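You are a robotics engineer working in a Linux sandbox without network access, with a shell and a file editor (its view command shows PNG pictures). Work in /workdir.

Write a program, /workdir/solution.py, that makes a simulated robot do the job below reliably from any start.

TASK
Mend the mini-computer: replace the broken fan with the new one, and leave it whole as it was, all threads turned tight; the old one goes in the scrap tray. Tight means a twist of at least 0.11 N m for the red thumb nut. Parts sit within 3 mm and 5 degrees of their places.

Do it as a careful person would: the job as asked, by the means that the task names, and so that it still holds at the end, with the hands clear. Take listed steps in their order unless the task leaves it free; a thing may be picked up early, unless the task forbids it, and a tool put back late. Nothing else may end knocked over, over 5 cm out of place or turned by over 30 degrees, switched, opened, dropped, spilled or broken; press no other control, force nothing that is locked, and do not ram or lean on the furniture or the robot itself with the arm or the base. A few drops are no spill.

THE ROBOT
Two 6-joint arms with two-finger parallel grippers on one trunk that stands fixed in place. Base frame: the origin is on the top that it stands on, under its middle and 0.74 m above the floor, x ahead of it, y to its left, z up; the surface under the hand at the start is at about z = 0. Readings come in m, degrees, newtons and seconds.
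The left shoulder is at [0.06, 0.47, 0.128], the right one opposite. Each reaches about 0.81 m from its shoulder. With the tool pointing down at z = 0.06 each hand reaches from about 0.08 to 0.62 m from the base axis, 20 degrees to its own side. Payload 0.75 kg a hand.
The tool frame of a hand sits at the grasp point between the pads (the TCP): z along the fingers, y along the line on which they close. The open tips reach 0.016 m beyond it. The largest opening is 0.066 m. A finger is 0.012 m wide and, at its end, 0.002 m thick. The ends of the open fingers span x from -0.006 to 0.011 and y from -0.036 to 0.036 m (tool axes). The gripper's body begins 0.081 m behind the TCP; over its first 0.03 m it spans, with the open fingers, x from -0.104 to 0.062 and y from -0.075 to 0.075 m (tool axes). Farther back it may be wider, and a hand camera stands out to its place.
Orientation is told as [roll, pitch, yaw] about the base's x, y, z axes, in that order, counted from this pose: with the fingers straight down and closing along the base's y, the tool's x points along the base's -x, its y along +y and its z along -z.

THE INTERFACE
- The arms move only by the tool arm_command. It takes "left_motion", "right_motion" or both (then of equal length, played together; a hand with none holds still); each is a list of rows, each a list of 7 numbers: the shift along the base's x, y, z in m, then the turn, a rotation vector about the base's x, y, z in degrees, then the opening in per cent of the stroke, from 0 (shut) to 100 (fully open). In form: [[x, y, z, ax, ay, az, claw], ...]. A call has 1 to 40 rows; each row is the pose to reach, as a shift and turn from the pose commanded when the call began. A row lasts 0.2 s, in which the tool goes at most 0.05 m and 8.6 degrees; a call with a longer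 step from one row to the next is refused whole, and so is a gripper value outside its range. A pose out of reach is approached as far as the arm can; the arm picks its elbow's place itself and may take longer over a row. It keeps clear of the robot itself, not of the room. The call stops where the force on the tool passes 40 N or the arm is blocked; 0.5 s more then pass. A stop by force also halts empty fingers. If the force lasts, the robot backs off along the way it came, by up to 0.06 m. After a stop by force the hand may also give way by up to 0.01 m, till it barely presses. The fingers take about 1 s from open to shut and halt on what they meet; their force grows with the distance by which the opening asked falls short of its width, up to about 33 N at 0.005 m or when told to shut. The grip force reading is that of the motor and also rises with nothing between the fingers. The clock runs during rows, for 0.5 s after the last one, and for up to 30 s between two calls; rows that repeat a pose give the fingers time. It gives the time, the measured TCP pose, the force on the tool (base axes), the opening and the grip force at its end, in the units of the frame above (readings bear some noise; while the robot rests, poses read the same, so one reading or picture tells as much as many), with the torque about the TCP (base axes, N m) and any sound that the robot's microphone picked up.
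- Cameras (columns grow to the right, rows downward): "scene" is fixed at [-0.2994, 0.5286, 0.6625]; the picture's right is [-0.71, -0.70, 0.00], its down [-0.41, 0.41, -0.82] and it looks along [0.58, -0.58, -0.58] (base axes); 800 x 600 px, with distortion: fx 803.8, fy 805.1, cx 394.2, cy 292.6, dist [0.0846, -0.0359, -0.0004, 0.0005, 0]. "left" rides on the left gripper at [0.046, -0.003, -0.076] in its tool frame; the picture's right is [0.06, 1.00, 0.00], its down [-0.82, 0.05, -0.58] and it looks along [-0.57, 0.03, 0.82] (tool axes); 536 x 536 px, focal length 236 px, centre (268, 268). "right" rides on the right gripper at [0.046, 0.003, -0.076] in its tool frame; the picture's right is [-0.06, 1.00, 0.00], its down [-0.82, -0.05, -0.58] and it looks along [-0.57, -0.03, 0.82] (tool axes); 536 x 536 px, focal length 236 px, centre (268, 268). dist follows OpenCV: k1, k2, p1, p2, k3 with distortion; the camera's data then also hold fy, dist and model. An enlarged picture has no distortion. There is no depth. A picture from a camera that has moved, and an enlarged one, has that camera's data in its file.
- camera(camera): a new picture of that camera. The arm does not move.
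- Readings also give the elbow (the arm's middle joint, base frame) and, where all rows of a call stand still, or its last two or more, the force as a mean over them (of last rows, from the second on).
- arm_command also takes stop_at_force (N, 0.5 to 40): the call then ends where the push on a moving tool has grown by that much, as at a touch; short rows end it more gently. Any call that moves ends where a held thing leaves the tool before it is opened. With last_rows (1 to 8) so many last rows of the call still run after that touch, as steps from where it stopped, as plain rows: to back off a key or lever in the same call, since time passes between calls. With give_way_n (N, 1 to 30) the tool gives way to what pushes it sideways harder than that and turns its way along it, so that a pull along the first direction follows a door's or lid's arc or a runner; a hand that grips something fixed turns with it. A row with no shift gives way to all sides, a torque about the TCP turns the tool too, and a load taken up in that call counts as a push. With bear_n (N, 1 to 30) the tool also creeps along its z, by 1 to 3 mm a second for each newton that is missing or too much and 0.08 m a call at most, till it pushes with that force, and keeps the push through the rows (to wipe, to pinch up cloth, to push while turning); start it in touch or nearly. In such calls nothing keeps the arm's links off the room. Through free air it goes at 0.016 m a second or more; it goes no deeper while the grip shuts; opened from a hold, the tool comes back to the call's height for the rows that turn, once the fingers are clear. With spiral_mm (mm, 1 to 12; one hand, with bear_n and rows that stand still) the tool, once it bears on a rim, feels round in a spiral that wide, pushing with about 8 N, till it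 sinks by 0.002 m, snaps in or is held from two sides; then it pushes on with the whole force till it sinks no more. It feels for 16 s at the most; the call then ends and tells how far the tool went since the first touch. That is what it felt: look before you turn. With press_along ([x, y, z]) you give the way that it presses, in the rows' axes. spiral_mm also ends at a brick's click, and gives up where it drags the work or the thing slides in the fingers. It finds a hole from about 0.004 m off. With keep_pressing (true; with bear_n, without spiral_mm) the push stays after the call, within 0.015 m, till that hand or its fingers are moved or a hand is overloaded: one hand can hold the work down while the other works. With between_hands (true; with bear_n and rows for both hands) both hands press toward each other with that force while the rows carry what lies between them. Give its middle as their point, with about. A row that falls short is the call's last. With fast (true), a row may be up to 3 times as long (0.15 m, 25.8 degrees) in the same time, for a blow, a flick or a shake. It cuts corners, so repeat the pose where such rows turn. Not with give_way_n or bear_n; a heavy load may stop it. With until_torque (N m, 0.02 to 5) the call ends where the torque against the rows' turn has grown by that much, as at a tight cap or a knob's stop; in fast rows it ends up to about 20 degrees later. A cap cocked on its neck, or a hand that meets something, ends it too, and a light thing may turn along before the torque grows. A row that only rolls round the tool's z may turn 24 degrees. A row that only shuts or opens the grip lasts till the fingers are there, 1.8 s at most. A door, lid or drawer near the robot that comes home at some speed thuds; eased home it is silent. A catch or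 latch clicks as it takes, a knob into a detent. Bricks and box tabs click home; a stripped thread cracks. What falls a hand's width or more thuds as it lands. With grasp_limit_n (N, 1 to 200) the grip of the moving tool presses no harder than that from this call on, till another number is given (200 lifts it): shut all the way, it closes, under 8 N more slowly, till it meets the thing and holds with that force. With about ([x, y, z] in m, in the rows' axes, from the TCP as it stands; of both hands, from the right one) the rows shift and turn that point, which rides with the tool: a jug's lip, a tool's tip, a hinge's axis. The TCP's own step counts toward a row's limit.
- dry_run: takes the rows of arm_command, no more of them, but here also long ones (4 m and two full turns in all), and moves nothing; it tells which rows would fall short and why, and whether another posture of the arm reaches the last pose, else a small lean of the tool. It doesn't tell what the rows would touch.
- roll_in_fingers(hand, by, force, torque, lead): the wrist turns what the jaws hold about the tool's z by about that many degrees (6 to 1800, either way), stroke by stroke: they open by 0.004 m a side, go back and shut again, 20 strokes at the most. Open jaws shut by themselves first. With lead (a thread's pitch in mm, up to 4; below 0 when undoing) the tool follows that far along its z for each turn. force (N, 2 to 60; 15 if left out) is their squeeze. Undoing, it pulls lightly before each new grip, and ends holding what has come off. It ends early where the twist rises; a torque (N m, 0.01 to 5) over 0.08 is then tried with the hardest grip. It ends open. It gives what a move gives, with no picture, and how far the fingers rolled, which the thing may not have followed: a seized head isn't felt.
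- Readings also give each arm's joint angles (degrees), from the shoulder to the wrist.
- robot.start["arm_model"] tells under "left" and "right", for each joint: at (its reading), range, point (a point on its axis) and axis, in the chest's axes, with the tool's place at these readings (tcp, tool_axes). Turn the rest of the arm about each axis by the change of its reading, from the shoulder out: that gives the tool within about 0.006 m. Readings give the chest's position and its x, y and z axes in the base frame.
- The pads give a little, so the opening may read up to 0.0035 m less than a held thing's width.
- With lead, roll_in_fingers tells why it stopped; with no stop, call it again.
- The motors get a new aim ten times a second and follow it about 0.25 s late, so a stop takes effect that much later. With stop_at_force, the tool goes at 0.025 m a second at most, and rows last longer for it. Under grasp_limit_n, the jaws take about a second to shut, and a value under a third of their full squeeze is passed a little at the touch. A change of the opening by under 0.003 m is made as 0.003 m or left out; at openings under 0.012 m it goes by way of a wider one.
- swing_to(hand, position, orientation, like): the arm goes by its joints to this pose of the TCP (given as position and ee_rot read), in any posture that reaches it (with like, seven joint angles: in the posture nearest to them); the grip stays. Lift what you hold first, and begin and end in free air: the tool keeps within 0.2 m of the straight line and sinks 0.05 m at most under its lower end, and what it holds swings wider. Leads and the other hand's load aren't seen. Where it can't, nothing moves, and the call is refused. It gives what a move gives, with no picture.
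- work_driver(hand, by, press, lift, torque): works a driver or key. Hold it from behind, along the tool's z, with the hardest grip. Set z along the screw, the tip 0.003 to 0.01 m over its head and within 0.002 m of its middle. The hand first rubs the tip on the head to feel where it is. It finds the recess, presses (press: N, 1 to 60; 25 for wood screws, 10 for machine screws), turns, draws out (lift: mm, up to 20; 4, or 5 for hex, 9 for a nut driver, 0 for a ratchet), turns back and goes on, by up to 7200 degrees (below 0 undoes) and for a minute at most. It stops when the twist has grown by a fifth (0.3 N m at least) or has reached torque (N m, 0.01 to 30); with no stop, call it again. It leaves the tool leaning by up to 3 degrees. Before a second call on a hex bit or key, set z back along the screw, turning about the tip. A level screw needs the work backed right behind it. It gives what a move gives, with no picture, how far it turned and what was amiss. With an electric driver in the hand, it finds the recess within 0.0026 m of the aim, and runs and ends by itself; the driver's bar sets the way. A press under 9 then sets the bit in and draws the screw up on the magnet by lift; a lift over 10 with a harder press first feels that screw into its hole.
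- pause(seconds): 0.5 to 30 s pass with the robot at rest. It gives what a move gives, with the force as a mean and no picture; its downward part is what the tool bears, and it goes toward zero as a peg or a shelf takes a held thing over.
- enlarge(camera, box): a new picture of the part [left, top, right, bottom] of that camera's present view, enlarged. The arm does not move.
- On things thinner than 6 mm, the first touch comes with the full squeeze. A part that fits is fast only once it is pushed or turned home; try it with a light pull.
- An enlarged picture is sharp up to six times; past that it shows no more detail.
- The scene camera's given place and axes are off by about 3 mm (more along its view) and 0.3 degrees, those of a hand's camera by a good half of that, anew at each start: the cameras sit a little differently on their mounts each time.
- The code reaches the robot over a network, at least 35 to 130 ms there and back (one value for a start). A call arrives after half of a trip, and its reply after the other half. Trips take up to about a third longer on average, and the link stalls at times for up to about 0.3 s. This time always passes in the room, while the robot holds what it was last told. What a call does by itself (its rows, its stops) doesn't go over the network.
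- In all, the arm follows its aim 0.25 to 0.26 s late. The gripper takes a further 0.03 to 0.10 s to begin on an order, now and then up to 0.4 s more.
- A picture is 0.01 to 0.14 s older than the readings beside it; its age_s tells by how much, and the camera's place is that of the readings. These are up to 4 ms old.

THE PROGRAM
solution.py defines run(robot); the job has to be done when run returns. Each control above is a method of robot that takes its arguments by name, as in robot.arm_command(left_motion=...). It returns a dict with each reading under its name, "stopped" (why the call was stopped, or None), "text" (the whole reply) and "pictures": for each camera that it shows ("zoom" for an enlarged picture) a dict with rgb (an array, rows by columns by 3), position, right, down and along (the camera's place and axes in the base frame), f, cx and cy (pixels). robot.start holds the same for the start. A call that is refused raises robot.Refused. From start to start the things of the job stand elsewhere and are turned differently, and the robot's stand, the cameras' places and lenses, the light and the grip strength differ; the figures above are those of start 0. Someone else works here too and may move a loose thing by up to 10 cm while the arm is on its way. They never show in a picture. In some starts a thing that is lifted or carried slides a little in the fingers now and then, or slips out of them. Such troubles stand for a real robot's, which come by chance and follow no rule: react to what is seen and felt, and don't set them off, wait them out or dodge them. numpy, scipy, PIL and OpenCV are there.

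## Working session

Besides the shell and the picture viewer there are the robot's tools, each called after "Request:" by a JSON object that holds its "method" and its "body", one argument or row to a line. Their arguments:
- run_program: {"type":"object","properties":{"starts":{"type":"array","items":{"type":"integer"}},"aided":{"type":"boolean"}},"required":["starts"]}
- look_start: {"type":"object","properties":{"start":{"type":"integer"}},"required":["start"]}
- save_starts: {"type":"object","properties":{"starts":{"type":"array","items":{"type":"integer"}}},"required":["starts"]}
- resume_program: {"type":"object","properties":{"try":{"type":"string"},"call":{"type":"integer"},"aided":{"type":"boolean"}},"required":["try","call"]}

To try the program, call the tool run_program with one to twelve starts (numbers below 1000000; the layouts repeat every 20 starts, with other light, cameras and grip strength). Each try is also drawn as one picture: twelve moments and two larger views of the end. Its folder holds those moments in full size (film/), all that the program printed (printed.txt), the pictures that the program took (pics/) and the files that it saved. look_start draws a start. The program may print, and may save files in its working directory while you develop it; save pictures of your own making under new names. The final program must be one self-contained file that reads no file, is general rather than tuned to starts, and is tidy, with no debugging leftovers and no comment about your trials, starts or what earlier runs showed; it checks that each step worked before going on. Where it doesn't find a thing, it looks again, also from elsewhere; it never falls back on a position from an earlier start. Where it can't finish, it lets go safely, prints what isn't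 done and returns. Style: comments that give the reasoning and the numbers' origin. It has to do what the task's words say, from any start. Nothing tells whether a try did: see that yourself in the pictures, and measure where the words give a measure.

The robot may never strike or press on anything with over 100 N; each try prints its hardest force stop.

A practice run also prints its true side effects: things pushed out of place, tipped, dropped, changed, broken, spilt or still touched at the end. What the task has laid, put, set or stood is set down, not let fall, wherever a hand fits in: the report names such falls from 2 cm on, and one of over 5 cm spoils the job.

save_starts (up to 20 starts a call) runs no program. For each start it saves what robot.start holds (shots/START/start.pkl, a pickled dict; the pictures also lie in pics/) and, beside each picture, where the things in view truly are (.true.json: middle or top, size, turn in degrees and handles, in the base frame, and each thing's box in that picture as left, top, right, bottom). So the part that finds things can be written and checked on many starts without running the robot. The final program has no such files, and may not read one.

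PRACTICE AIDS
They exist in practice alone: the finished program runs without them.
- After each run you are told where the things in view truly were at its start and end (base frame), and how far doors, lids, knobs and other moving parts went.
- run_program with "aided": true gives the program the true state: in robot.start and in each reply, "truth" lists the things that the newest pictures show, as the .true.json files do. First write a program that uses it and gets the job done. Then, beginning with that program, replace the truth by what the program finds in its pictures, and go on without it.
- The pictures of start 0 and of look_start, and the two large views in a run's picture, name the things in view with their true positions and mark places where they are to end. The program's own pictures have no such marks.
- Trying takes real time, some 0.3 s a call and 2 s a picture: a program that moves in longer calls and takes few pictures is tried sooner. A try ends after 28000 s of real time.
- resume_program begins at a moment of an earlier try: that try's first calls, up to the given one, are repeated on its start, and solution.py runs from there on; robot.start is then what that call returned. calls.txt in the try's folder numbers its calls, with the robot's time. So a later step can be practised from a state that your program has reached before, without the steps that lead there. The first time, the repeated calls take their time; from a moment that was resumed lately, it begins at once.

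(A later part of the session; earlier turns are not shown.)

```bash
cd /workdir; cat src/60_handling.py
```

```text
# ---------------------------------------------------------------- taking and placing parts

# How far to the side, in the tool's frame, the lid is held to look past it at the case.
PEEK = 0.05
# The parts go in from about 1.2 mm off. If two tries fail, the aim itself is off, and is varied by that much.
NUDGES = np.array([(0, 0, 0), (0, 0, 0), (1, 0, 0), (-1, 0, 0), (0, 1, 0), (0, -1, 0)]) * 1.2 * MM


class Handling(Sight):
    """Takes parts and sets them down."""

    def turned(self, part, T):
        """The poses in which a part may lie at T. The lid and the duct keep the way they face."""
        step = 360 if part in (self.lid, self.duct) else part.shape.period or 45
        return [T @ spun(yaw) for yaw in range(0, 360, step)]

    def lying_at(self, part, spot):
        """The ways to set a part down at a spot, the best first. So near the bench a hand can turn
        by only about 100 degrees. A part that is far from level may therefore have to be let go at
        a slant from which it tips on to its foot, or on to its side, to be taken again."""
        yaws = (0, 90, -90, 180) if part is self.lid else (0, 45, -45, 90, -90, 135, -135, 180)
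        slants, goals = (20, 112) if part in self.nuts else (20, 45, 68) + (90,) * (part is not self.duct), []
        for slant in [0] + [slant for slant in slants if slant < tilt_of(part.pose) - 10]:
            for spin in range(0, 360, 360 if not slant else 90 if part.shape.period else 45):
                T = pose(turn=(slant, 0, 0)) @ spun(spin)
                body = apply(T, part.shape.body)
                T = pose(-np.r_[body.mean(0)[:2], body[:, 2].min()]) @ T
                goals += [spot @ spun(yaw) @ T for yaw in yaws]
        return goals

    def fuss(self, part, goal):
        """The cost of the work that is left if a part is set down at goal."""
        turn = abs(wrap(yaw_of(goal) - yaw_of(self.case.pose))) * (part in (self.lid, self.duct))
        return tilt_of(goal) / 20 + turn / 180

    def easiest(self, arm, part, grasp, goals, limit=IMPOSSIBLE):
        """The least cost with which this grasp sets a part down at one of the goals, and that goal."""
        best = limit, goals[0]
        for goal in goals:
            cost, T = self.fuss(part, goal), goal @ grasp
            if part is self.lid and goal[2, 3] > 0.04 and not part.on:
                cost += (max(arm.stretch(raised(T, 0.025) @ pose((-PEEK, 0, 0))) - 0.58, 0) / 0.005) ** 2
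            cost += self.awkwardness(arm, T, part, best[0] - cost)
            if cost < best[0]:
                best = cost, goal
        return best

    def best_grasp(self, arm, part, goals, square):
        """The least cost of taking a part to one of the goals, and the grasp for it."""
        best = IMPOSSIBLE, None
        for cost, grasp in part.grasps(square):
            cost += 3 * sum(norm(gap(T, part.pose @ grasp)[3:]) < 35 for T in part.failures)
            if cost < best[0]:
                cost += self.awkwardness(arm, part.pose @ grasp, part, best[0] - cost)
            if cost < best[0] and not part.on:
                cost += 4 * (not self.in_sight(arm, part.pose @ grasp, part))
            if cost < best[0]:
                limit = best[0] - cost
                rest = self.easiest(arm, part, grasp, goals, limit)[0]
                if rest < limit:
                    best = cost + rest, grasp
        return best

    def choose(self, part, goals_of, square):
        """The least cost of taking a part to a goal, and the arm for it. goals_of holds each arm's goals."""
        return min(((self.best_grasp(arm, part, goals, square)[0] + 0.5 * self.arms.index(arm), arm)
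                    for arm, goals in goals_of.items()), key=lambda pair: pair[0], default=(np.inf, None))

    def approach(self, arm, part, grasp_for):
        """Bring the open fingers over a part till it is seen where it was expected."""
        self.clear_for(arm)
        arm.set_fingers(part.opening)
        for _ in range(4):
            grasp = grasp_for()
            if grasp is None:
                break
            expected = part.pose @ grasp
            if part.on is self.case:
                self.overlook(arm, expected)
            else:
                self.travel(arm, drawn_back(expected, 0.05))
                self.look(arm, part, 8 * MM)
            change, expected = gap(expected, part.pose @ grasp), part.pose @ grasp
            if norm(change[:3]) < 0.025 and norm(change[3:]) < 12:
                arm.go(drawn_back(expected, 0.02))
                self.look(arm, part, 4 * MM, part if part in self.nuts else None)
                change = gap(expected, part.pose @ grasp)
                if norm(change[:3]) < 0.012 and norm(change[3:]) < 12:
                    return grasp
        raise Mishap(f"the {arm.side} hand can't get at the {part.name}")

    def shut_on(self, arm, part):
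        """The pads give, so the opening reads up to 3.5 mm less than the part's width. A fallen
        part may be caught at a wider place."""
        widest = part.holds[:, 0].max() if part.askew else part.width
        if not part.width - 4.5 * MM < arm.set_fingers(0) < widest + 2.5 * MM:
            arm.set_fingers(part.opening)
            raise Missing(part.on or part, "isn't between the fingers")

    def grip(self, arm, part, goals, square):
        grasp = self.approach(arm, part, lambda: self.best_grasp(arm, part, goals, square)[1])
        T = part.pose @ grasp
        arm.settle(drawn_back(T, 0.014), 2 * MM, height=3 * MM)
        if not part.askew:
            arm.settle(T, 2 * MM)
        elif arm.lower(T, 9 * MM, MM, -T[:3, 2]) > 4 * MM:
            raise Missing(part, "lies where the fingers don't fit")
        arm.relax()
        self.shut_on(arm, part)

    def lift(self, arm, part):
        """Lift a gripped part off, and make sure that the case stays behind."""
        arm.load, arm.grip = part, inv(arm.tool) @ part.pose
        arm.grip[1, 3] = 0
        start, was_on = arm.tool, part.on
        part.lay(part.pose, askew=part.askew)
        part.fast = False
        arm.go(raised(start, 0.008), step=3 * MM, free=False)
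        arm.go(raised(start, 0.02), step=0.01)
        view = arm.view()
        if was_on and part is not self.lid:
            mark = self.landmark(self.case)
            stayed, came = (locate(view, mark.shape, raised(mark.pose, dz), [3 * MM, 3 * MM, 3 * MM, 2, 2, 3])
                            for dz in (0, 0.012))
            fit = came if came.match > 1.15 * stayed.match else stayed
            rise = (fit.pose @ inv(mark.pose) @ part.pose - part.pose)[2, 3]
            if rise > 0.011 and fit.match > mark.shape.sure:
                arm.go(start, step=3 * MM, free=False)
                part.lay(part.seat, self.case)
                self.let_go(arm)
                raise Mishap(f"the {part.name} didn't come off")

    def take(self, arm, part, goals, square):
        try:
            self.grip(arm, part, goals, square)
        except Mishap:
            part.failures = part.failures[-3:] + [arm.tool] if part.askew else []
            raise
        part.failures = []
        self.lift(arm, part)

    def let_go(self, arm):
        """Ease the push, open the fingers and draw them back clear of the part. The aim stays a
        little low, for a joint whose sag is misjudged would lift the part again."""
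        arm.load = None
        arm.relax(sink=3 * MM)
        if arm.opening == 0:
            arm.set_fingers(arm.value("grip_width") + 16 * MM)
        arm.go(drawn_back(arm.tool, 0.03), step=0.01)

    def set_down(self, arm, goals):
        """Set the load down on the level ground at the easiest of the goals, and let go."""
        part = arm.load
        goal = self.easiest(arm, part, inv(arm.grip), goals)[1]
        self.travel(arm, raised(goal, 0.02) @ inv(arm.grip))
        arm.view()
        T = goal @ inv(arm.grip)
        doubt = min(3 * arm.doubt(T, 0, 0)[2], 9 * MM)
        arm.go(raised(T, doubt + 4 * MM), step=0.01)
        if arm.lower(T, doubt + MM, doubt + 9 * MM) > 13 * MM:
            arm.go(raised(T, 0.03))
            self.bare &= norm(CELLS - goal[:3, 3], axis=-1) > part.shape.radius
            raise Mishap(f"something lies where the {part.name} was to go")
        T = arm.tool @ arm.grip
        slanted = tilt_of(goal) > 1
        part.lay(T if slanted else levelled(T, goal[2, 3]), askew=slanted)
        self.let_go(arm)
        if not slanted:
            self.look(arm, part, 4 * MM)
        elif not self.hunt(part):
            raise Missing(part)

    def put_aside(self, part, takers=()):
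        """Set a part on a free spot, if possible within reach of one of the takers."""
        self.survey()
        goals_of = {}
        for arm in self.arms:
            taker = arm if arm in takers or not takers or part.flipped else takers[0]
            for spot in (self.spot(part, arm, taker), self.spot(part, arm, arm)):
                if spot is not None:
                    goals_of.setdefault(arm, self.lying_at(part, spot))
        cost, arm = self.choose(part, goals_of, bool(part.on))
        if cost >= IMPOSSIBLE:
            raise Missing(part.on or part, "lies where no hand can take it")
        self.take(arm, part, goals_of[arm], bool(part.on))
        self.set_down(arm, goals_of[arm])

    def make_ready(self, part, goal, seated):
        """Move a part till one arm can take it straight to the goal, and give that arm. If it is
        to be seated there, it has to lie flat and be taken squarely."""
        takers = [arm for arm in self.arms if arm.reaches(goal)] or [self.nearest_arm(goal)]
        for tries in range(5):
            if not (seated and part.askew):
                goals_of = {arm: self.turned(part, goal) for arm in self.arms}
                cost, arm = self.choose(part, goals_of, seated or bool(part.on))
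                if cost < (IMPOSSIBLE if tries else 5):
                    return arm
            self.put_aside(part, takers)
        raise Mishap(f"the {part.name} can't be taken to its place")

    def shift_case(self, by):
        self.case.local = pose(by * [1, 1, 0]) @ self.case.local

    def slide_case(self, goal):
        """Slide the case by the boss on its lid; it is too heavy for a hand to lift."""
        goals = [goal @ self.lid.seat]
        cost, arm = self.choose(self.lid, {arm: goals for arm in self.arms}, False)
        if cost >= IMPOSSIBLE:
            raise Mishap("the case is out of reach")
        self.grip(arm, self.lid, goals, False)
        held, lead = inv(self.case.pose) @ arm.tool, np.zeros(6)
        for _ in range(4):
            # The drag holds the soft arm back, so the aim leads by what is still missing.
            arm.go(moved(goal @ held, lead), step=5 * MM, free=False)
            short = gap(arm.tool, goal @ held) * [1, 1, 0, 0, 0, 1]
            lead += short
            if norm(short[:2]) < 3 * MM and abs(short[5]) < 3:
                break
        self.case.seen_at(levelled(arm.tool @ inv(held), 0))
        self.let_go(arm)
        self.look(arm, self.case, 4 * MM)

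    def aim(self, arm, tool_at):
        """Measure where the load's seat is from close by. tool_at gives the tool's pose that puts
        the load some height over the seat."""
        part = arm.load
        if part is self.lid:
            # The lid hides the case. It is looked past from two places to one side, and what the
            # distance does to the result is reckoned back to no distance.
            seen = []
            for aside, shift in ((PEEK, 5 * MM), (PEEK / 2, 1.5 * MM)):
                self.travel(arm, tool_at(part.entry + 4 * MM) @ pose((-aside, 0, 0)))
                self.look(arm, self.case, shift)
                seen.append(self.case.pose[:3, 3])
            self.shift_case(seen[1] - seen[0])
        elif part in self.nuts:
            # The lid has play on the studs, so the stud itself is sought, just above the held nut.
            self.look(arm, self.case, 4 * MM)
            arm.settle(tool_at(0.032), 2 * MM, height=2 * MM)
            stud, view = raised(self.case.pose @ part.seat, -THREAD), arm.view(CLOSE_UP)
            fit, sure = max(((locate(view, shape, stud, [MM, MM, 0.1 * MM, 0.1, 0.1, 0.1]), shape.sure)
                             for shape in STUD_SHAPES), key=lambda pair: pair[0].worth() / pair[1])
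            if fit.shown > 0.4:
                if fit.match < 0.6 * sure:
                    raise Missing(self.case)
                self.shift_case(fit.pose[:3, 3] - stud[:3, 3])
        else:
            arm.settle(tool_at(part.entry + 6 * MM), 2 * MM, height=2 * MM)
            self.look(arm, self.case)
        if not arm.grip_seen:
            raise Mishap(f"the {part.name} sits badly in the fingers")

    def height_over_seat(self, arm):
        """How far the load is over its seat, by a picture that shows both. Depth is what one
        picture tells worst, so the grip as it was measured before counts half."""
        before = arm.grip
        if arm.load is not self.lid:
            self.look(arm, self.case)
        return (inv(self.case.pose @ arm.load.seat) @ arm.tool @ (before + arm.grip) / 2)[2, 3]

    def enter(self, arm):
        """Lower the load into its seat in the case. Gives the tool's pose with the load seated."""
        part = arm.load
        goals = self.turned(part, self.case.pose @ part.seat)
        if part in self.nuts:
            # Only the grille tells the height at a corner of the lid, so the camera has to be on that side.
            goals = [goal for goal in goals if (arm.grip @ inv(goal) @ self.case.pose)[0, 3] > 0.04]
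        seat = inv(self.case.pose) @ self.easiest(arm, part, inv(arm.grip), goals)[1]

        def tool_at(height):
            return raised(self.case.pose @ seat, height) @ inv(arm.grip)

        if part is not self.lid:
            self.travel(arm, tool_at(0.032 if part in self.nuts else 0.04))
            self.look(arm, self.case, 6 * MM)
        for nudge in NUDGES:
            self.aim(arm, tool_at)
            self.shift_case(nudge)
            arm.go(tool_at(part.entry + 8 * MM), step=0.01)
            arm.settle(tool_at(part.entry + 2 * MM), 0.6 * MM, part.shape.radius, 1.5 * MM)
            arm.lower(tool_at(0), part.entry - MM, 5 * MM)
            self.shift_case(-nudge)
            if -3 * MM < self.height_over_seat(arm) < 0.6 * part.entry:
                return tool_at(0)
            arm.go(tool_at(part.entry + 6 * MM), step=3 * MM, free=False)
        raise Mishap(f"the {part.name} doesn't go into its place")
```

```bash
cd /workdir; cat src/70_job.py src/10_geo.py; cat dev/hook.py dev/exp_drop.py dev/build.py dev/sub.py
```

```text
# ---------------------------------------------------------------- the job

# One stroke of the wrist on a nut, in degrees.
STROKE_TURN = 160
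# The task asks for 0.11 N m; the roll joint's friction makes the reading unsure by 0.04 N m.
TIGHT = 0.15


class Repair(Handling):
    def __init__(self, robot):
        super().__init__(robot)
        self.case_was_at = None

    def look_around(self):
        self.survey()
        # The arm with more bare bench round it takes the case apart, as it has room for the parts.
        self.arms.sort(key=lambda arm: -self.bare[cells_from(arm) < 0.5].sum())
        self.case_was_at = self.case.pose

    def bring_case_within_reach(self):
        """Slide the closed case a little, if the arms can't work on it where it stands."""
        if self.arms[0].reaches(self.case.pose, 0.005) and all(self.arm_for(
                self.case.pose @ nut.seat) for nut in self.nuts):
            return
        self.survey()
        here, yaw = self.case.pose[:3, 3], yaw_of(self.case.pose)
        spare, way = self.spare_room(self.case, yaw), norm(CELLS - here, axis=-1)
        # The strokes on the nuts shift the case by up to 15 mm, which has to leave it within reach.
        beyond = np.max([np.min([cells_from(arm, apply(spun(yaw), nut.seat[:3, 3] * [1, 1, 0]))
                                 for arm in self.arms], 0) for nut in self.nuts], 0) - (REACH - 0.02)
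        cost = way + 10 * np.maximum(beyond, 0) + np.min([
            0.1 * i + 10 * np.maximum(cells_from(arm) - (REACH - 0.025), 0) for i, arm in enumerate(self.arms)], 0)
        for share in (1, 0.7, 0.4):
            cost[at_cells(spare, here + share * (CELLS - here)) <= min(at_cells(spare, here), 0) - CELL] = np.inf
        if way.ravel()[cost.argmin()] > 0.01:
            self.slide_case(flat(*CELLS.reshape(-1, 3)[cost.argmin()], yaw))

    def over_nut(self, nut, yaw):
        return pose(nut.pose[:3, 3]) @ nut.grasp(yaw)

    def stroke_yaw(self, arm, nut):
        """The tool's yaw in the middle of the least awkward stroke."""
        def cost(yaw):
            q = arm.solve(self.over_nut(nut, yaw))
            if q is None or abs(q[5]) > ROLL - 10 - STROKE_TURN / 2:
                return np.inf
            return sum(self.awkwardness(arm, self.over_nut(nut, yaw + STROKE_TURN * share), nut)
                       for share in (-0.5, -0.25, 0, 0.25, 0.5))

        return min(range(0, 360, 20), key=cost)

    def height_of(self, nut):
        """A nut's height over the lid, as reckoned from the turns so far."""
        return nut.local[2, 3] - nut.seat[2, 3] + THREAD

    def centre_on(self, arm, nut, yaw):
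        """Put the roll axis on the nut's, or each stroke would drag the case about.
        Gives the nut's height over the lid as seen."""
        fit = locate(arm.view(CLOSE_UP), NUT_SHAPE, nut.pose, [2 * MM, 2 * MM, 2 * MM, 0.1, 0.1, 0.1])
        if fit.match < NUT_SHAPE.least:
            self.give_up_on(arm, nut)
        self.shift_case(fit.pose[:3, 3] - nut.pose[:3, 3])
        arm.settle(self.over_nut(nut, yaw), 1.2 * MM, 0, 1.8 * MM)
        return fit.pose[2, 3] - nut.seat[2, 3] + THREAD

    def turn_nut(self, arm, nut, angle, **options):
        """Grip a nut and turn it. Gives how far the hand turned, and whether the twist stopped it."""
        self.shut_on(arm, nut)
        before, gripped_at = arm.joints[5], arm.tool[2, 3]
        reply = arm.roll(angle, **options)
        turned = np.sign(angle) * abs(arm.joints[5] - before)
        nut.local = raised(nut.seat, np.clip(self.height_of(nut) + PITCH * turned / 360, 0, THREAD) - THREAD)
        if arm.tool[2, 3] > gripped_at + 2 * MM and self.height_of(nut) > THREAD - 1.5 * MM:
            # The stud stands only 3 mm into a loose nut, so it would fall off if it were let go now.
            self.lift(arm, nut)
            raise Mishap("a loose nut rose with the hand")
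        return turned, "torque" in (reply["stopped"] or "")

    def turn_back(self, arm, nut, turned):
        arm.set_fingers(nut.width + 12 * MM)
        arm.roll(-turned)

    def arm_for_nut(self, nut):
        arm = self.arm_for(self.case.pose @ nut.seat)
        if not arm:
            raise Mishap("a nut is out of reach")
        return arm

    def come_over_nut(self, arm, nut, side):
        """Bring a hand over a nut on its stud, at one end of its stroke. Gives the tool's yaw."""
        yaw = self.stroke_yaw(arm, nut) + side * STROKE_TURN / 2
        self.approach(arm, nut, lambda: inv(nut.pose) @ self.over_nut(nut, yaw))
        arm.settle(raised(self.over_nut(nut, yaw), 0.014), 2 * MM, height=3 * MM)
        arm.go(self.over_nut(nut, yaw), step=0.01)
        return yaw

    def unscrew(self, nut):
        self.survey()
        arm = self.arm_for_nut(nut)
        spot = self.spot(nut, arm, arm)
        if spot is None:
            raise Mishap("there is no room for a nut")
        yaw = self.come_over_nut(arm, nut, -1)
        leads = []
        # Once the nut is at the top of its thread, half a turn more makes sure that it is off.
        for _ in range(30):
            # Its height as seen may be 1.5 mm off throughout, so only the change tells that it follows.
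            leads.append(self.centre_on(arm, nut, yaw) - self.height_of(nut))
            behind = np.mean(leads[:3]) - np.mean(leads[-3:])
            at_top = self.height_of(nut) > THREAD - 1e-6
            if at_top and behind > 1.5 * MM:
                nut.local, at_top, leads = raised(nut.seat, -behind), False, leads[:3]
            self.turn_nut(arm, nut, STROKE_TURN)
            if at_top:
                self.lift(arm, nut)
                self.set_down(arm, self.lying_at(nut, spot))
                return
            self.turn_back(arm, nut, STROKE_TURN)
        raise Mishap("a nut doesn't come off")

    def remove(self, part):
        """Take a part off the case and lay it on the bench."""
        if part.on and self.lid.on:
            self.bring_case_within_reach()
        if part.on and part in self.nuts:
            self.unscrew(part)
        else:
            self.put_aside(part)

    def scrap(self, fan):
        def goals():
            return self.turned(fan, raised(self.tray.pose, TRAY_FLOOR))

        arm = self.make_ready(fan, goals()[0], False)
        self.take(arm, fan, goals(), bool(fan.on))
        goal = self.easiest(arm, fan, inv(arm.grip), goals())[1]
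        self.travel(arm, raised(goal, 0.05) @ inv(arm.grip))
        self.look(arm, self.tray, 8 * MM)
        self.set_down(arm, goals())
        if apart(fan.pose, self.tray.pose) > 0.025:
            raise Missing(fan, "doesn't lie in the tray")
        fan.lay(inv(self.tray.pose) @ fan.pose, self.tray)

    def fetch(self, part):
        """Get a part into a hand that reaches its seat, once that is seen to be ready for it."""
        arm = self.make_ready(part, self.case.pose @ part.seat, True)
        goals = self.turned(part, self.case.pose @ part.seat)
        grasp = self.best_grasp(arm, part, goals, True)[1]
        self.clear_for(arm)
        arm.set_fingers(STROKE)
        view = self.overlook(arm, self.easiest(arm, part, grasp, goals)[1] @ grasp)
        under = {self.duct: self.new_fan, self.lid: self.duct}.get(part)
        if under:
            self.check_seat(under, arm.view(box_round(view, under.pose[:3, 3], 0.05)))
        self.take(arm, part, self.turned(part, self.case.pose @ part.seat), True)
        return arm

    def fit(self, part):
        """Put a part in its place in the case, and see that it lies there."""
        if part.on:
            self.put_aside(part)
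        arm = self.fetch(part)
        self.link.heard = ""
        T = self.enter(arm)
        if part is self.new_fan:
            # A push fit goes home under 30 N at the most, and is heard to snap.
            for depth in range(6, 31, 3):
                if "snap" in self.link.heard or arm.value("ft_force")[2] > 30:
                    break
                arm.go(raised(T, -depth * MM), free=False)
            part.fast = "snap" in self.link.heard
        part.lay(part.seat, self.case)
        self.let_go(arm)
        self.check_seat(part, arm.view() if part is self.lid else self.look(arm, self.case))
        if part is self.new_fan and not part.fast:
            raise Mishap("the new fan didn't snap in")

    def screw_on(self, nut):
        self.bring_case_within_reach()
        if not nut.on:
            arm = self.fetch(nut)
            self.enter(arm)
            nut.lay(nut.seat, self.case)
            self.let_go(arm)
        arm = self.arm_for_nut(nut)
        yaw, stops, leads = self.come_over_nut(arm, nut, 1), 0, []
        for stroke in range(30):
            height = self.centre_on(arm, nut, yaw)
            leads.append(height - self.height_of(nut))
            if stroke > 8 and self.height_of(nut) + np.mean(leads[-3:]) - np.mean(leads[:3]) > THREAD - 1.5 * MM:
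                nut.local = nut.seat
                arm.go(raised(arm.tool, 0.03))
                self.unscrew(nut)
                raise Mishap("a nut didn't catch its thread")
            # A stop comes 0.25 s late and the twist grows by 0.005 N m a degree, so the last turn is slow.
            low = min(height, self.height_of(nut)) < 0.8 * PITCH
            angle, pace = (STROKE_TURN / 2, 4) if low else (STROKE_TURN, 23)
            turned, tight = self.turn_nut(arm, nut, -angle, pace=pace, until_torque=TIGHT)
            # It counts as tight when it is down on the lid and has stood the twist in two grips running.
            stops = stops + 1 if tight and height < 1.5 * MM else 0
            if stops == 2:
                nut.fast = True
                self.let_go(arm)
                return
            self.turn_back(arm, nut, turned)
        raise Mishap("a nut doesn't get tight")

    def open_steps(self):
        """The steps that are left to do, as far as is known, by name."""
        if self.case_was_at is None:
            return [("the whole repair", self.look_around)]
        steps, named = [], dict(zip(self.nuts, ("first nut", "second nut")))
        for part in (*self.nuts, self.lid, self.duct):
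            if not self.new_fan.fast and (part.on or part.askew and self.old_fan.on is self.case):
                steps.append((f"taking off the {named.get(part, part.name)}", partial(self.remove, part)))
        if self.old_fan.on is not self.tray:
            steps.append(("scrapping the broken fan", partial(self.scrap, self.old_fan)))
        for part in (self.new_fan, self.duct, self.lid):
            if not (self.new_fan.fast and part.on):
                steps.append((f"fitting the {part.name}", partial(self.fit, part)))
        for nut in self.nuts:
            if not nut.fast:
                steps.append((f"tightening the {named[nut]}", partial(self.screw_on, nut)))
        # The task lets a thing end up to 50 mm and 30 degrees from where it was; half is allowed here.
        strayed = gap(self.case_was_at, self.case.pose)
        if norm(strayed[:2]) > 0.025 or abs(strayed[5]) > 15:
            steps.append(("sliding the case back", partial(self.slide_case, self.case_was_at)))
        return steps

    def empty_hand(self, arm):
        """Set down what a hand carries, or let go of what it grips."""
        if arm.load:
            spot = self.spot(arm.load, arm, arm)
            if spot is None:
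                raise Mishap(f"there is no room for the {arm.load.name}")
            self.set_down(arm, self.lying_at(arm.load, spot))
        elif arm.tool[2, 3] < 0.12:
            self.let_go(arm)

    def recover(self):
        for arm in self.arms:
            self.empty_hand(arm)
        self.survey()

    def withdraw(self, arm):
        """Leave with an empty hand. A load that finds no place is lowered where it is till it rests."""
        with suppress(Mishap, self.link.robot.Refused):
            if arm.load:
                self.empty_hand(arm)
        with suppress(Mishap, self.link.robot.Refused):
            if arm.load:
                height = (arm.tool @ arm.grip)[2, 3]
                arm.lower(raised(arm.tool, -height), height, 5 * MM)
        with suppress(Mishap, self.link.robot.Refused):
            if arm.opening == 0:
                self.let_go(arm)
        with suppress(Mishap, self.link.robot.Refused):
            self.go_home(arm)


def run(robot):
    repair, mishaps, shaken = Repair(robot), 0, False
    for _ in range(80):
        steps = repair.open_steps()
        if not steps or mishaps > 14:
            break
        name, step = ("clearing up", repair.recover) if shaken else steps[0]
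        try:
            step()
            shaken = False
        except (Mishap, robot.Refused) as mishap:
            print(f"While {name}: {mishap}.")
            mishaps, shaken = mishaps + 1, True
    for arm in repair.arms:
        repair.withdraw(arm)
    left = [name for name, _ in repair.open_steps()]
    print("Not done: " + ", ".join(left) + "." if left else "The fan is replaced.")
import copy
from contextlib import suppress
from functools import partial

import cv2
import numpy as np
from numpy.linalg import inv, norm
from scipy.spatial.transform import Rotation

MM = 0.001
UP = np.array([0.0, 0.0, 1.0])


# ---------------------------------------------------------------- poses (4 x 4; m and degrees)

def pose(position=(0, 0, 0), turn=(0, 0, 0)):
    """The pose with this position and this rotation vector."""
    T = np.eye(4)
    T[:3, :3] = Rotation.from_rotvec(np.array(turn, float), degrees=True).as_matrix()
    T[:3, 3] = position
    return T


def from_axes(axes, position):
    """The pose nearest to three rounded axes."""
    u, _, v = np.linalg.svd(np.array(axes, float).T)
    T = pose(position)
    T[:3, :3] = u @ v
    return T


def flat(x, y, z, yaw):
    return pose((x, y, z), (0, 0, yaw))


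def spun(yaw):
    return flat(0, 0, 0, yaw)


def raised(T, dz):
    return pose((0, 0, dz)) @ T


def drawn_back(T, distance):
    """Tool pose T, drawn back along the fingers."""
    return T @ pose((0, 0, -distance))


def apply(T, points):
    return np.asarray(points) @ T[:3, :3].T + T[:3, 3]


def turn_of(R):
    return Rotation.from_matrix(R[:3, :3]).as_rotvec(degrees=True)


def gap(A, B):
    """The shift and the turn, in base axes, that take pose A to pose B."""
    return np.r_[B[:3, 3] - A[:3, 3], turn_of(B[:3, :3] @ A[:3, :3].T)]


def moved(T, step):
    """The inverse of gap: T after that shift, and that turn about its own origin."""
    out = pose(T[:3, 3] + step[:3], step[3:])
    out[:3, :3] = out[:3, :3] @ T[:3, :3]
    return out


def angle_about(axis, a, b):
    """The angle about an axis from vector a to vector b."""
    return np.degrees(np.arctan2(np.cross(a, b) @ axis, a @ b - (a @ axis) * (b @ axis)))


def yaw_of(T):
    return np.degrees(np.arctan2(T[1, 0] - T[0, 1], T[0, 0] + T[1, 1]))


def tilt_of(T):
    return np.degrees(np.arccos(np.clip(T[2, 2], -1, 1)))


def levelled(T, z):
    return flat(T[0, 3], T[1, 3], z, yaw_of(T))


def wrap(angle, period=360.0):
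    return (angle + period / 2) % period - period / 2


def apart(A, B):
    return norm(A[:2, 3] - B[:2, 3])


# The tool's axes with the fingers straight down and no yaw.
FINGERS_DOWN = np.diag([-1.0, 1.0, -1.0, 1.0])
UPSIDE_DOWN = pose(turn=(180, 0, 0))

# ---- development hook (not part of the program)
import pickle,time,sys,traceback
np.set_printoptions(precision=2,suppress=True,linewidth=200)
NEW_FAN_SHAPE,FALLEN_NEW_FAN_SHAPE,EDGE_NEW_FAN_SHAPE=NEW_FAN_SHAPES
OLD_FAN_SHAPE,FALLEN_OLD_FAN_SHAPE,EDGE_OLD_FAN_SHAPE=OLD_FAN_SHAPES
STANDING_NUT_SHAPE,FLIPPED_NUT_SHAPE,LYING_NUT_SHAPE=FALLEN_NUT_SHAPES
SHAFT_SHAPE,TIP_SHAPE=STUD_SHAPES
LOG=[];_call=Link.call;_locate=locate;_run=run;_T0=time.time();_state=dict(n=0)
def _where():
    f=sys._getframe(2);n=[]
    while f and f.f_code.co_name!='run':
        if f.f_code.co_name not in('<lambda>','send','drive','go','call','<listcomp>','_w'): n.append(f.f_code.co_name)
        f=f.f_back
    return '/'.join(n[::-1])
def _c(self,control,**k):
    _state['link']=self;_state['n']+=1
    try: r=_call(self,control,**k)
    except Exception as e:
        LOG.append(dict(kind='refused',control=control,args=k,where=_where(),why=str(e)));raise
    e=dict(kind='call',n=_state['n'],control=control,args=k,where=_where(),real=time.time()-_T0,r={a:b for a,b in r.items() if a not in('pictures','text','truth')},truth=r.get('truth'),
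        text=[l for l in r.get('text','').split('\n') if not l.startswith(('left','right','chest','time','truth'))])
    if 'job' in _state: e['arms']={a.side:dict(command=a.command.copy(),lag=a.lag.copy(),error=a.error.value.copy(),grip=a.grip.copy(),load=a.load and a.load.name) for a in _state['job'].arms}
    for p in r.get('pictures',{}).values():
        p['id']=len(LOG);e['pic']={a:b for a,b in p.items() if a!='rgb'}
    LOG.append(e);return r
Link.call=_c
def locate(view,shape,guess,doubt):
    t=time.time();f=_locate(view,shape,guess,doubt)
    if 'support' in _where(): return f
    LOG.append(dict(kind='fit',where=_where(),pic=view.data.get('id'),cam=view.pose.copy(),hidden=cv2.imencode('.png',view.hidden)[1],shape=[k for k,v in globals().items() if v is shape][0],guess=guess.copy(),doubt=np.array(doubt),pose=f.pose.copy(),match=f.match,shown=f.shown,spread=f.spread,t=time.time()-t))
    return f
_la=locate_askew
def locate_askew(view,shape,point,radius):
    t=time.time();n=len(LOG);f=_la(view,shape,point,radius);del LOG[n:]
    C=_state['job'].case.pose if _where().endswith('hunt') else np.eye(4);point=apply(C,point)
    LOG.append(dict(kind='fit',askew=(point,radius),where=_where()+'/ASKEW',pic=view.data.get('id'),cam=C@view.pose,hidden=cv2.imencode('.png',view.hidden)[1],shape=[k for k,v in globals().items() if v is shape][0],guess=pose(point),doubt=None,pose=C@f.pose,match=f.match,shown=f.shown,spread=f.spread,t=time.time()-t))
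    return f
_su=support
def support(views,shape,T):
    r=_su(views,shape,T);LOG.append(dict(kind='note',where=_where(),text='support %s tilt %.0f %s'%([k for k,v in globals().items() if v is shape][0],tilt_of(r[1]),r[0])));return r
_ch=Handling.choose
def _c2(self,part,goals_of,square):
    t=time.time();r=_ch(self,part,goals_of,square);LOG.append(dict(kind='note',where=_where(),text='choose %s sq%d -> %.2f %s (%.1f s)'%(part.name,square,r[0],r[1] and r[1].side,time.time()-t)));return r
Handling.choose=_c2
_drive=Mover.drive
def _w(self,q,*a,**k):
    q0,lag=self.joints,self.lag.copy();r=_drive(self,q,*a,**k)
    LOG.append(dict(kind='drive',side=self.side,where=_where(),q0=q0,q=q,q1=self.joints,lag=lag,T0=self.chain.forward(q0),T=self.chain.forward(q),T1=self.read,free=k.get('free',True)));return r
Mover.drive=_w
_init=Repair.__init__
def _i(self,robot): _init(self,robot);_state['job']=self;LOG.append(dict(kind='init',mount={a.side:a.mount for a in self.arms},start={k:v for k,v in robot.start.items() if k!='pictures'}))
Repair.__init__=_i
_mi=Mishap.__init__
def _m(self,*a): _mi(self,*a);LOG.append(dict(kind='mishap',why=str(a),where=_where()))
Mishap.__init__=_m
_sv=Sight.survey
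def _s(self): _sv(self);LOG.append(dict(kind='map',bare=np.packbits(self.bare),strange=np.packbits(self.strange>0),poses={t.name+str(i):t.pose.copy() for i,t in enumerate(self.things)}))
Sight.survey=_s
def run(robot):
    try: _run(robot)
    finally:
        pickle.dump(LOG,open('log.pkl','wb'));print('real %.0f s, fits %.0f s'%(time.time()-_T0,sum(e['t'] for e in LOG if e['kind']=='fit')))
# ---- injected drops (development only)
import zlib
def tr(reply,name): return [(np.round(np.array(t['centre'])*1e3).astype(int).tolist(),t['yaw'],t['tilt']) for t in reply.get('truth') or [] if 'centre' in t and name in t['name']]
_drive2=Mover.drive;_lift=Handling.lift;DROP=dict(left=None,count=0,seen={})
def lift2(self,arm,part):
    rng=DROP['rng'];key=(id(part),bool(part.on));DROP['left']=None
    if key not in DROP['seen'] and not part.askew:
        DROP['seen'][key]=1
        if rng.random()<CHANCE[part.name.split()[-1]] and DROP['count']<MAXDROPS: DROP['left']=int(rng.choice([1,2,2,3,3,4]))
    return _lift(self,arm,part)
Handling.lift=lift2
def drive3(self,q,*a,**k):
    if self.load and DROP['left'] is not None:
        if DROP['left']==0:
            DROP['left']=None;DROP['count']+=1;share=DROP['rng'].uniform(.1,1);q0=self.joints
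            _drive2(self,q0+share*(q-q0),*a,**k);part=self.load;T=self.tool@self.grip
            # the fingers open while the arm goes on a little
            self.opening=min(part.width+.008,STROKE);Mover.send(self,[self.command]*2);self.opening=0
            self.link.call('pause',seconds=.5)
            msg='DROP %s at %s n%d'%(part.name,np.round(T[:3,3]*1e3),_state['n']);print(msg);LOG.append(dict(kind='note',where='drop',text=msg))
            self.go(raised(self.tool,.02));self.send([self.command]*5)
        else: DROP['left']-=1
    return _drive2(self,q,*a,**k)
Mover.drive=drive3
_note=Sight.note
def note2(self,part,T):
    _note(self,part,T);msg='NOTED %s c%s tilt %.0f on %s askew %s | true %s n%d'%(part.name,np.round(apply(T,[0,0,part.shape.top/2])*1e3),tilt_of(T),part.on and part.on.name,part.askew,tr(self.link.reading,part.name.split()[-1] if 'fan' not in part.name else part.name),_state['n']);print(msg);LOG.append(dict(kind='note',where='note',text=msg))
Sight.note=note2
CHANCE=dict(nut=.3,lid=.35,duct=.35,fan=.8);MAXDROPS=4
def _run(robot):
    DROP['rng']=np.random.default_rng(zlib.crc32(robot.start['pictures']['scene']['rgb'].tobytes()))
    repair,mishaps,shaken=Repair(robot),0,False
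    for _ in range(80):
        steps=repair.open_steps()
        if not steps or mishaps>14+DROP['count'] or time.time()-_T0>4200: break
        name,step=('clearing up',repair.recover) if shaken else steps[0]
        try: step();shaken=False
        except (Mishap,robot.Refused) as mishap:
            print(f"While {name}: {mishap}. n{_state['n']}");mishaps,shaken=mishaps+1,True
    for arm in repair.arms: repair.withdraw(arm)
    left=[name for name,_ in repair.open_steps()]
    print("Not done: "+", ".join(left)+"." if left else "The fan is replaced.")
"""build.py [extra files...]: concatenates src into solution.py, then the extras"""
import glob,sys
s=''.join(open(f).read() for f in sorted(glob.glob('/workdir/src/*.py')))
for f in sys.argv[1:]: s+='\n'+open(f).read()
open('/workdir/solution.py','w').write(s);compile(s,'solution.py','exec');print(len(s.split('\n')),'lines')
def sub(p,*pairs):
    p='/workdir/src/'+p;s=open(p).read()
    for a,b in pairs:
        assert s.count(a)==1,(p,a,s.count(a))
        s=s.replace(a,b)
    open(p,'w').write(s)
```

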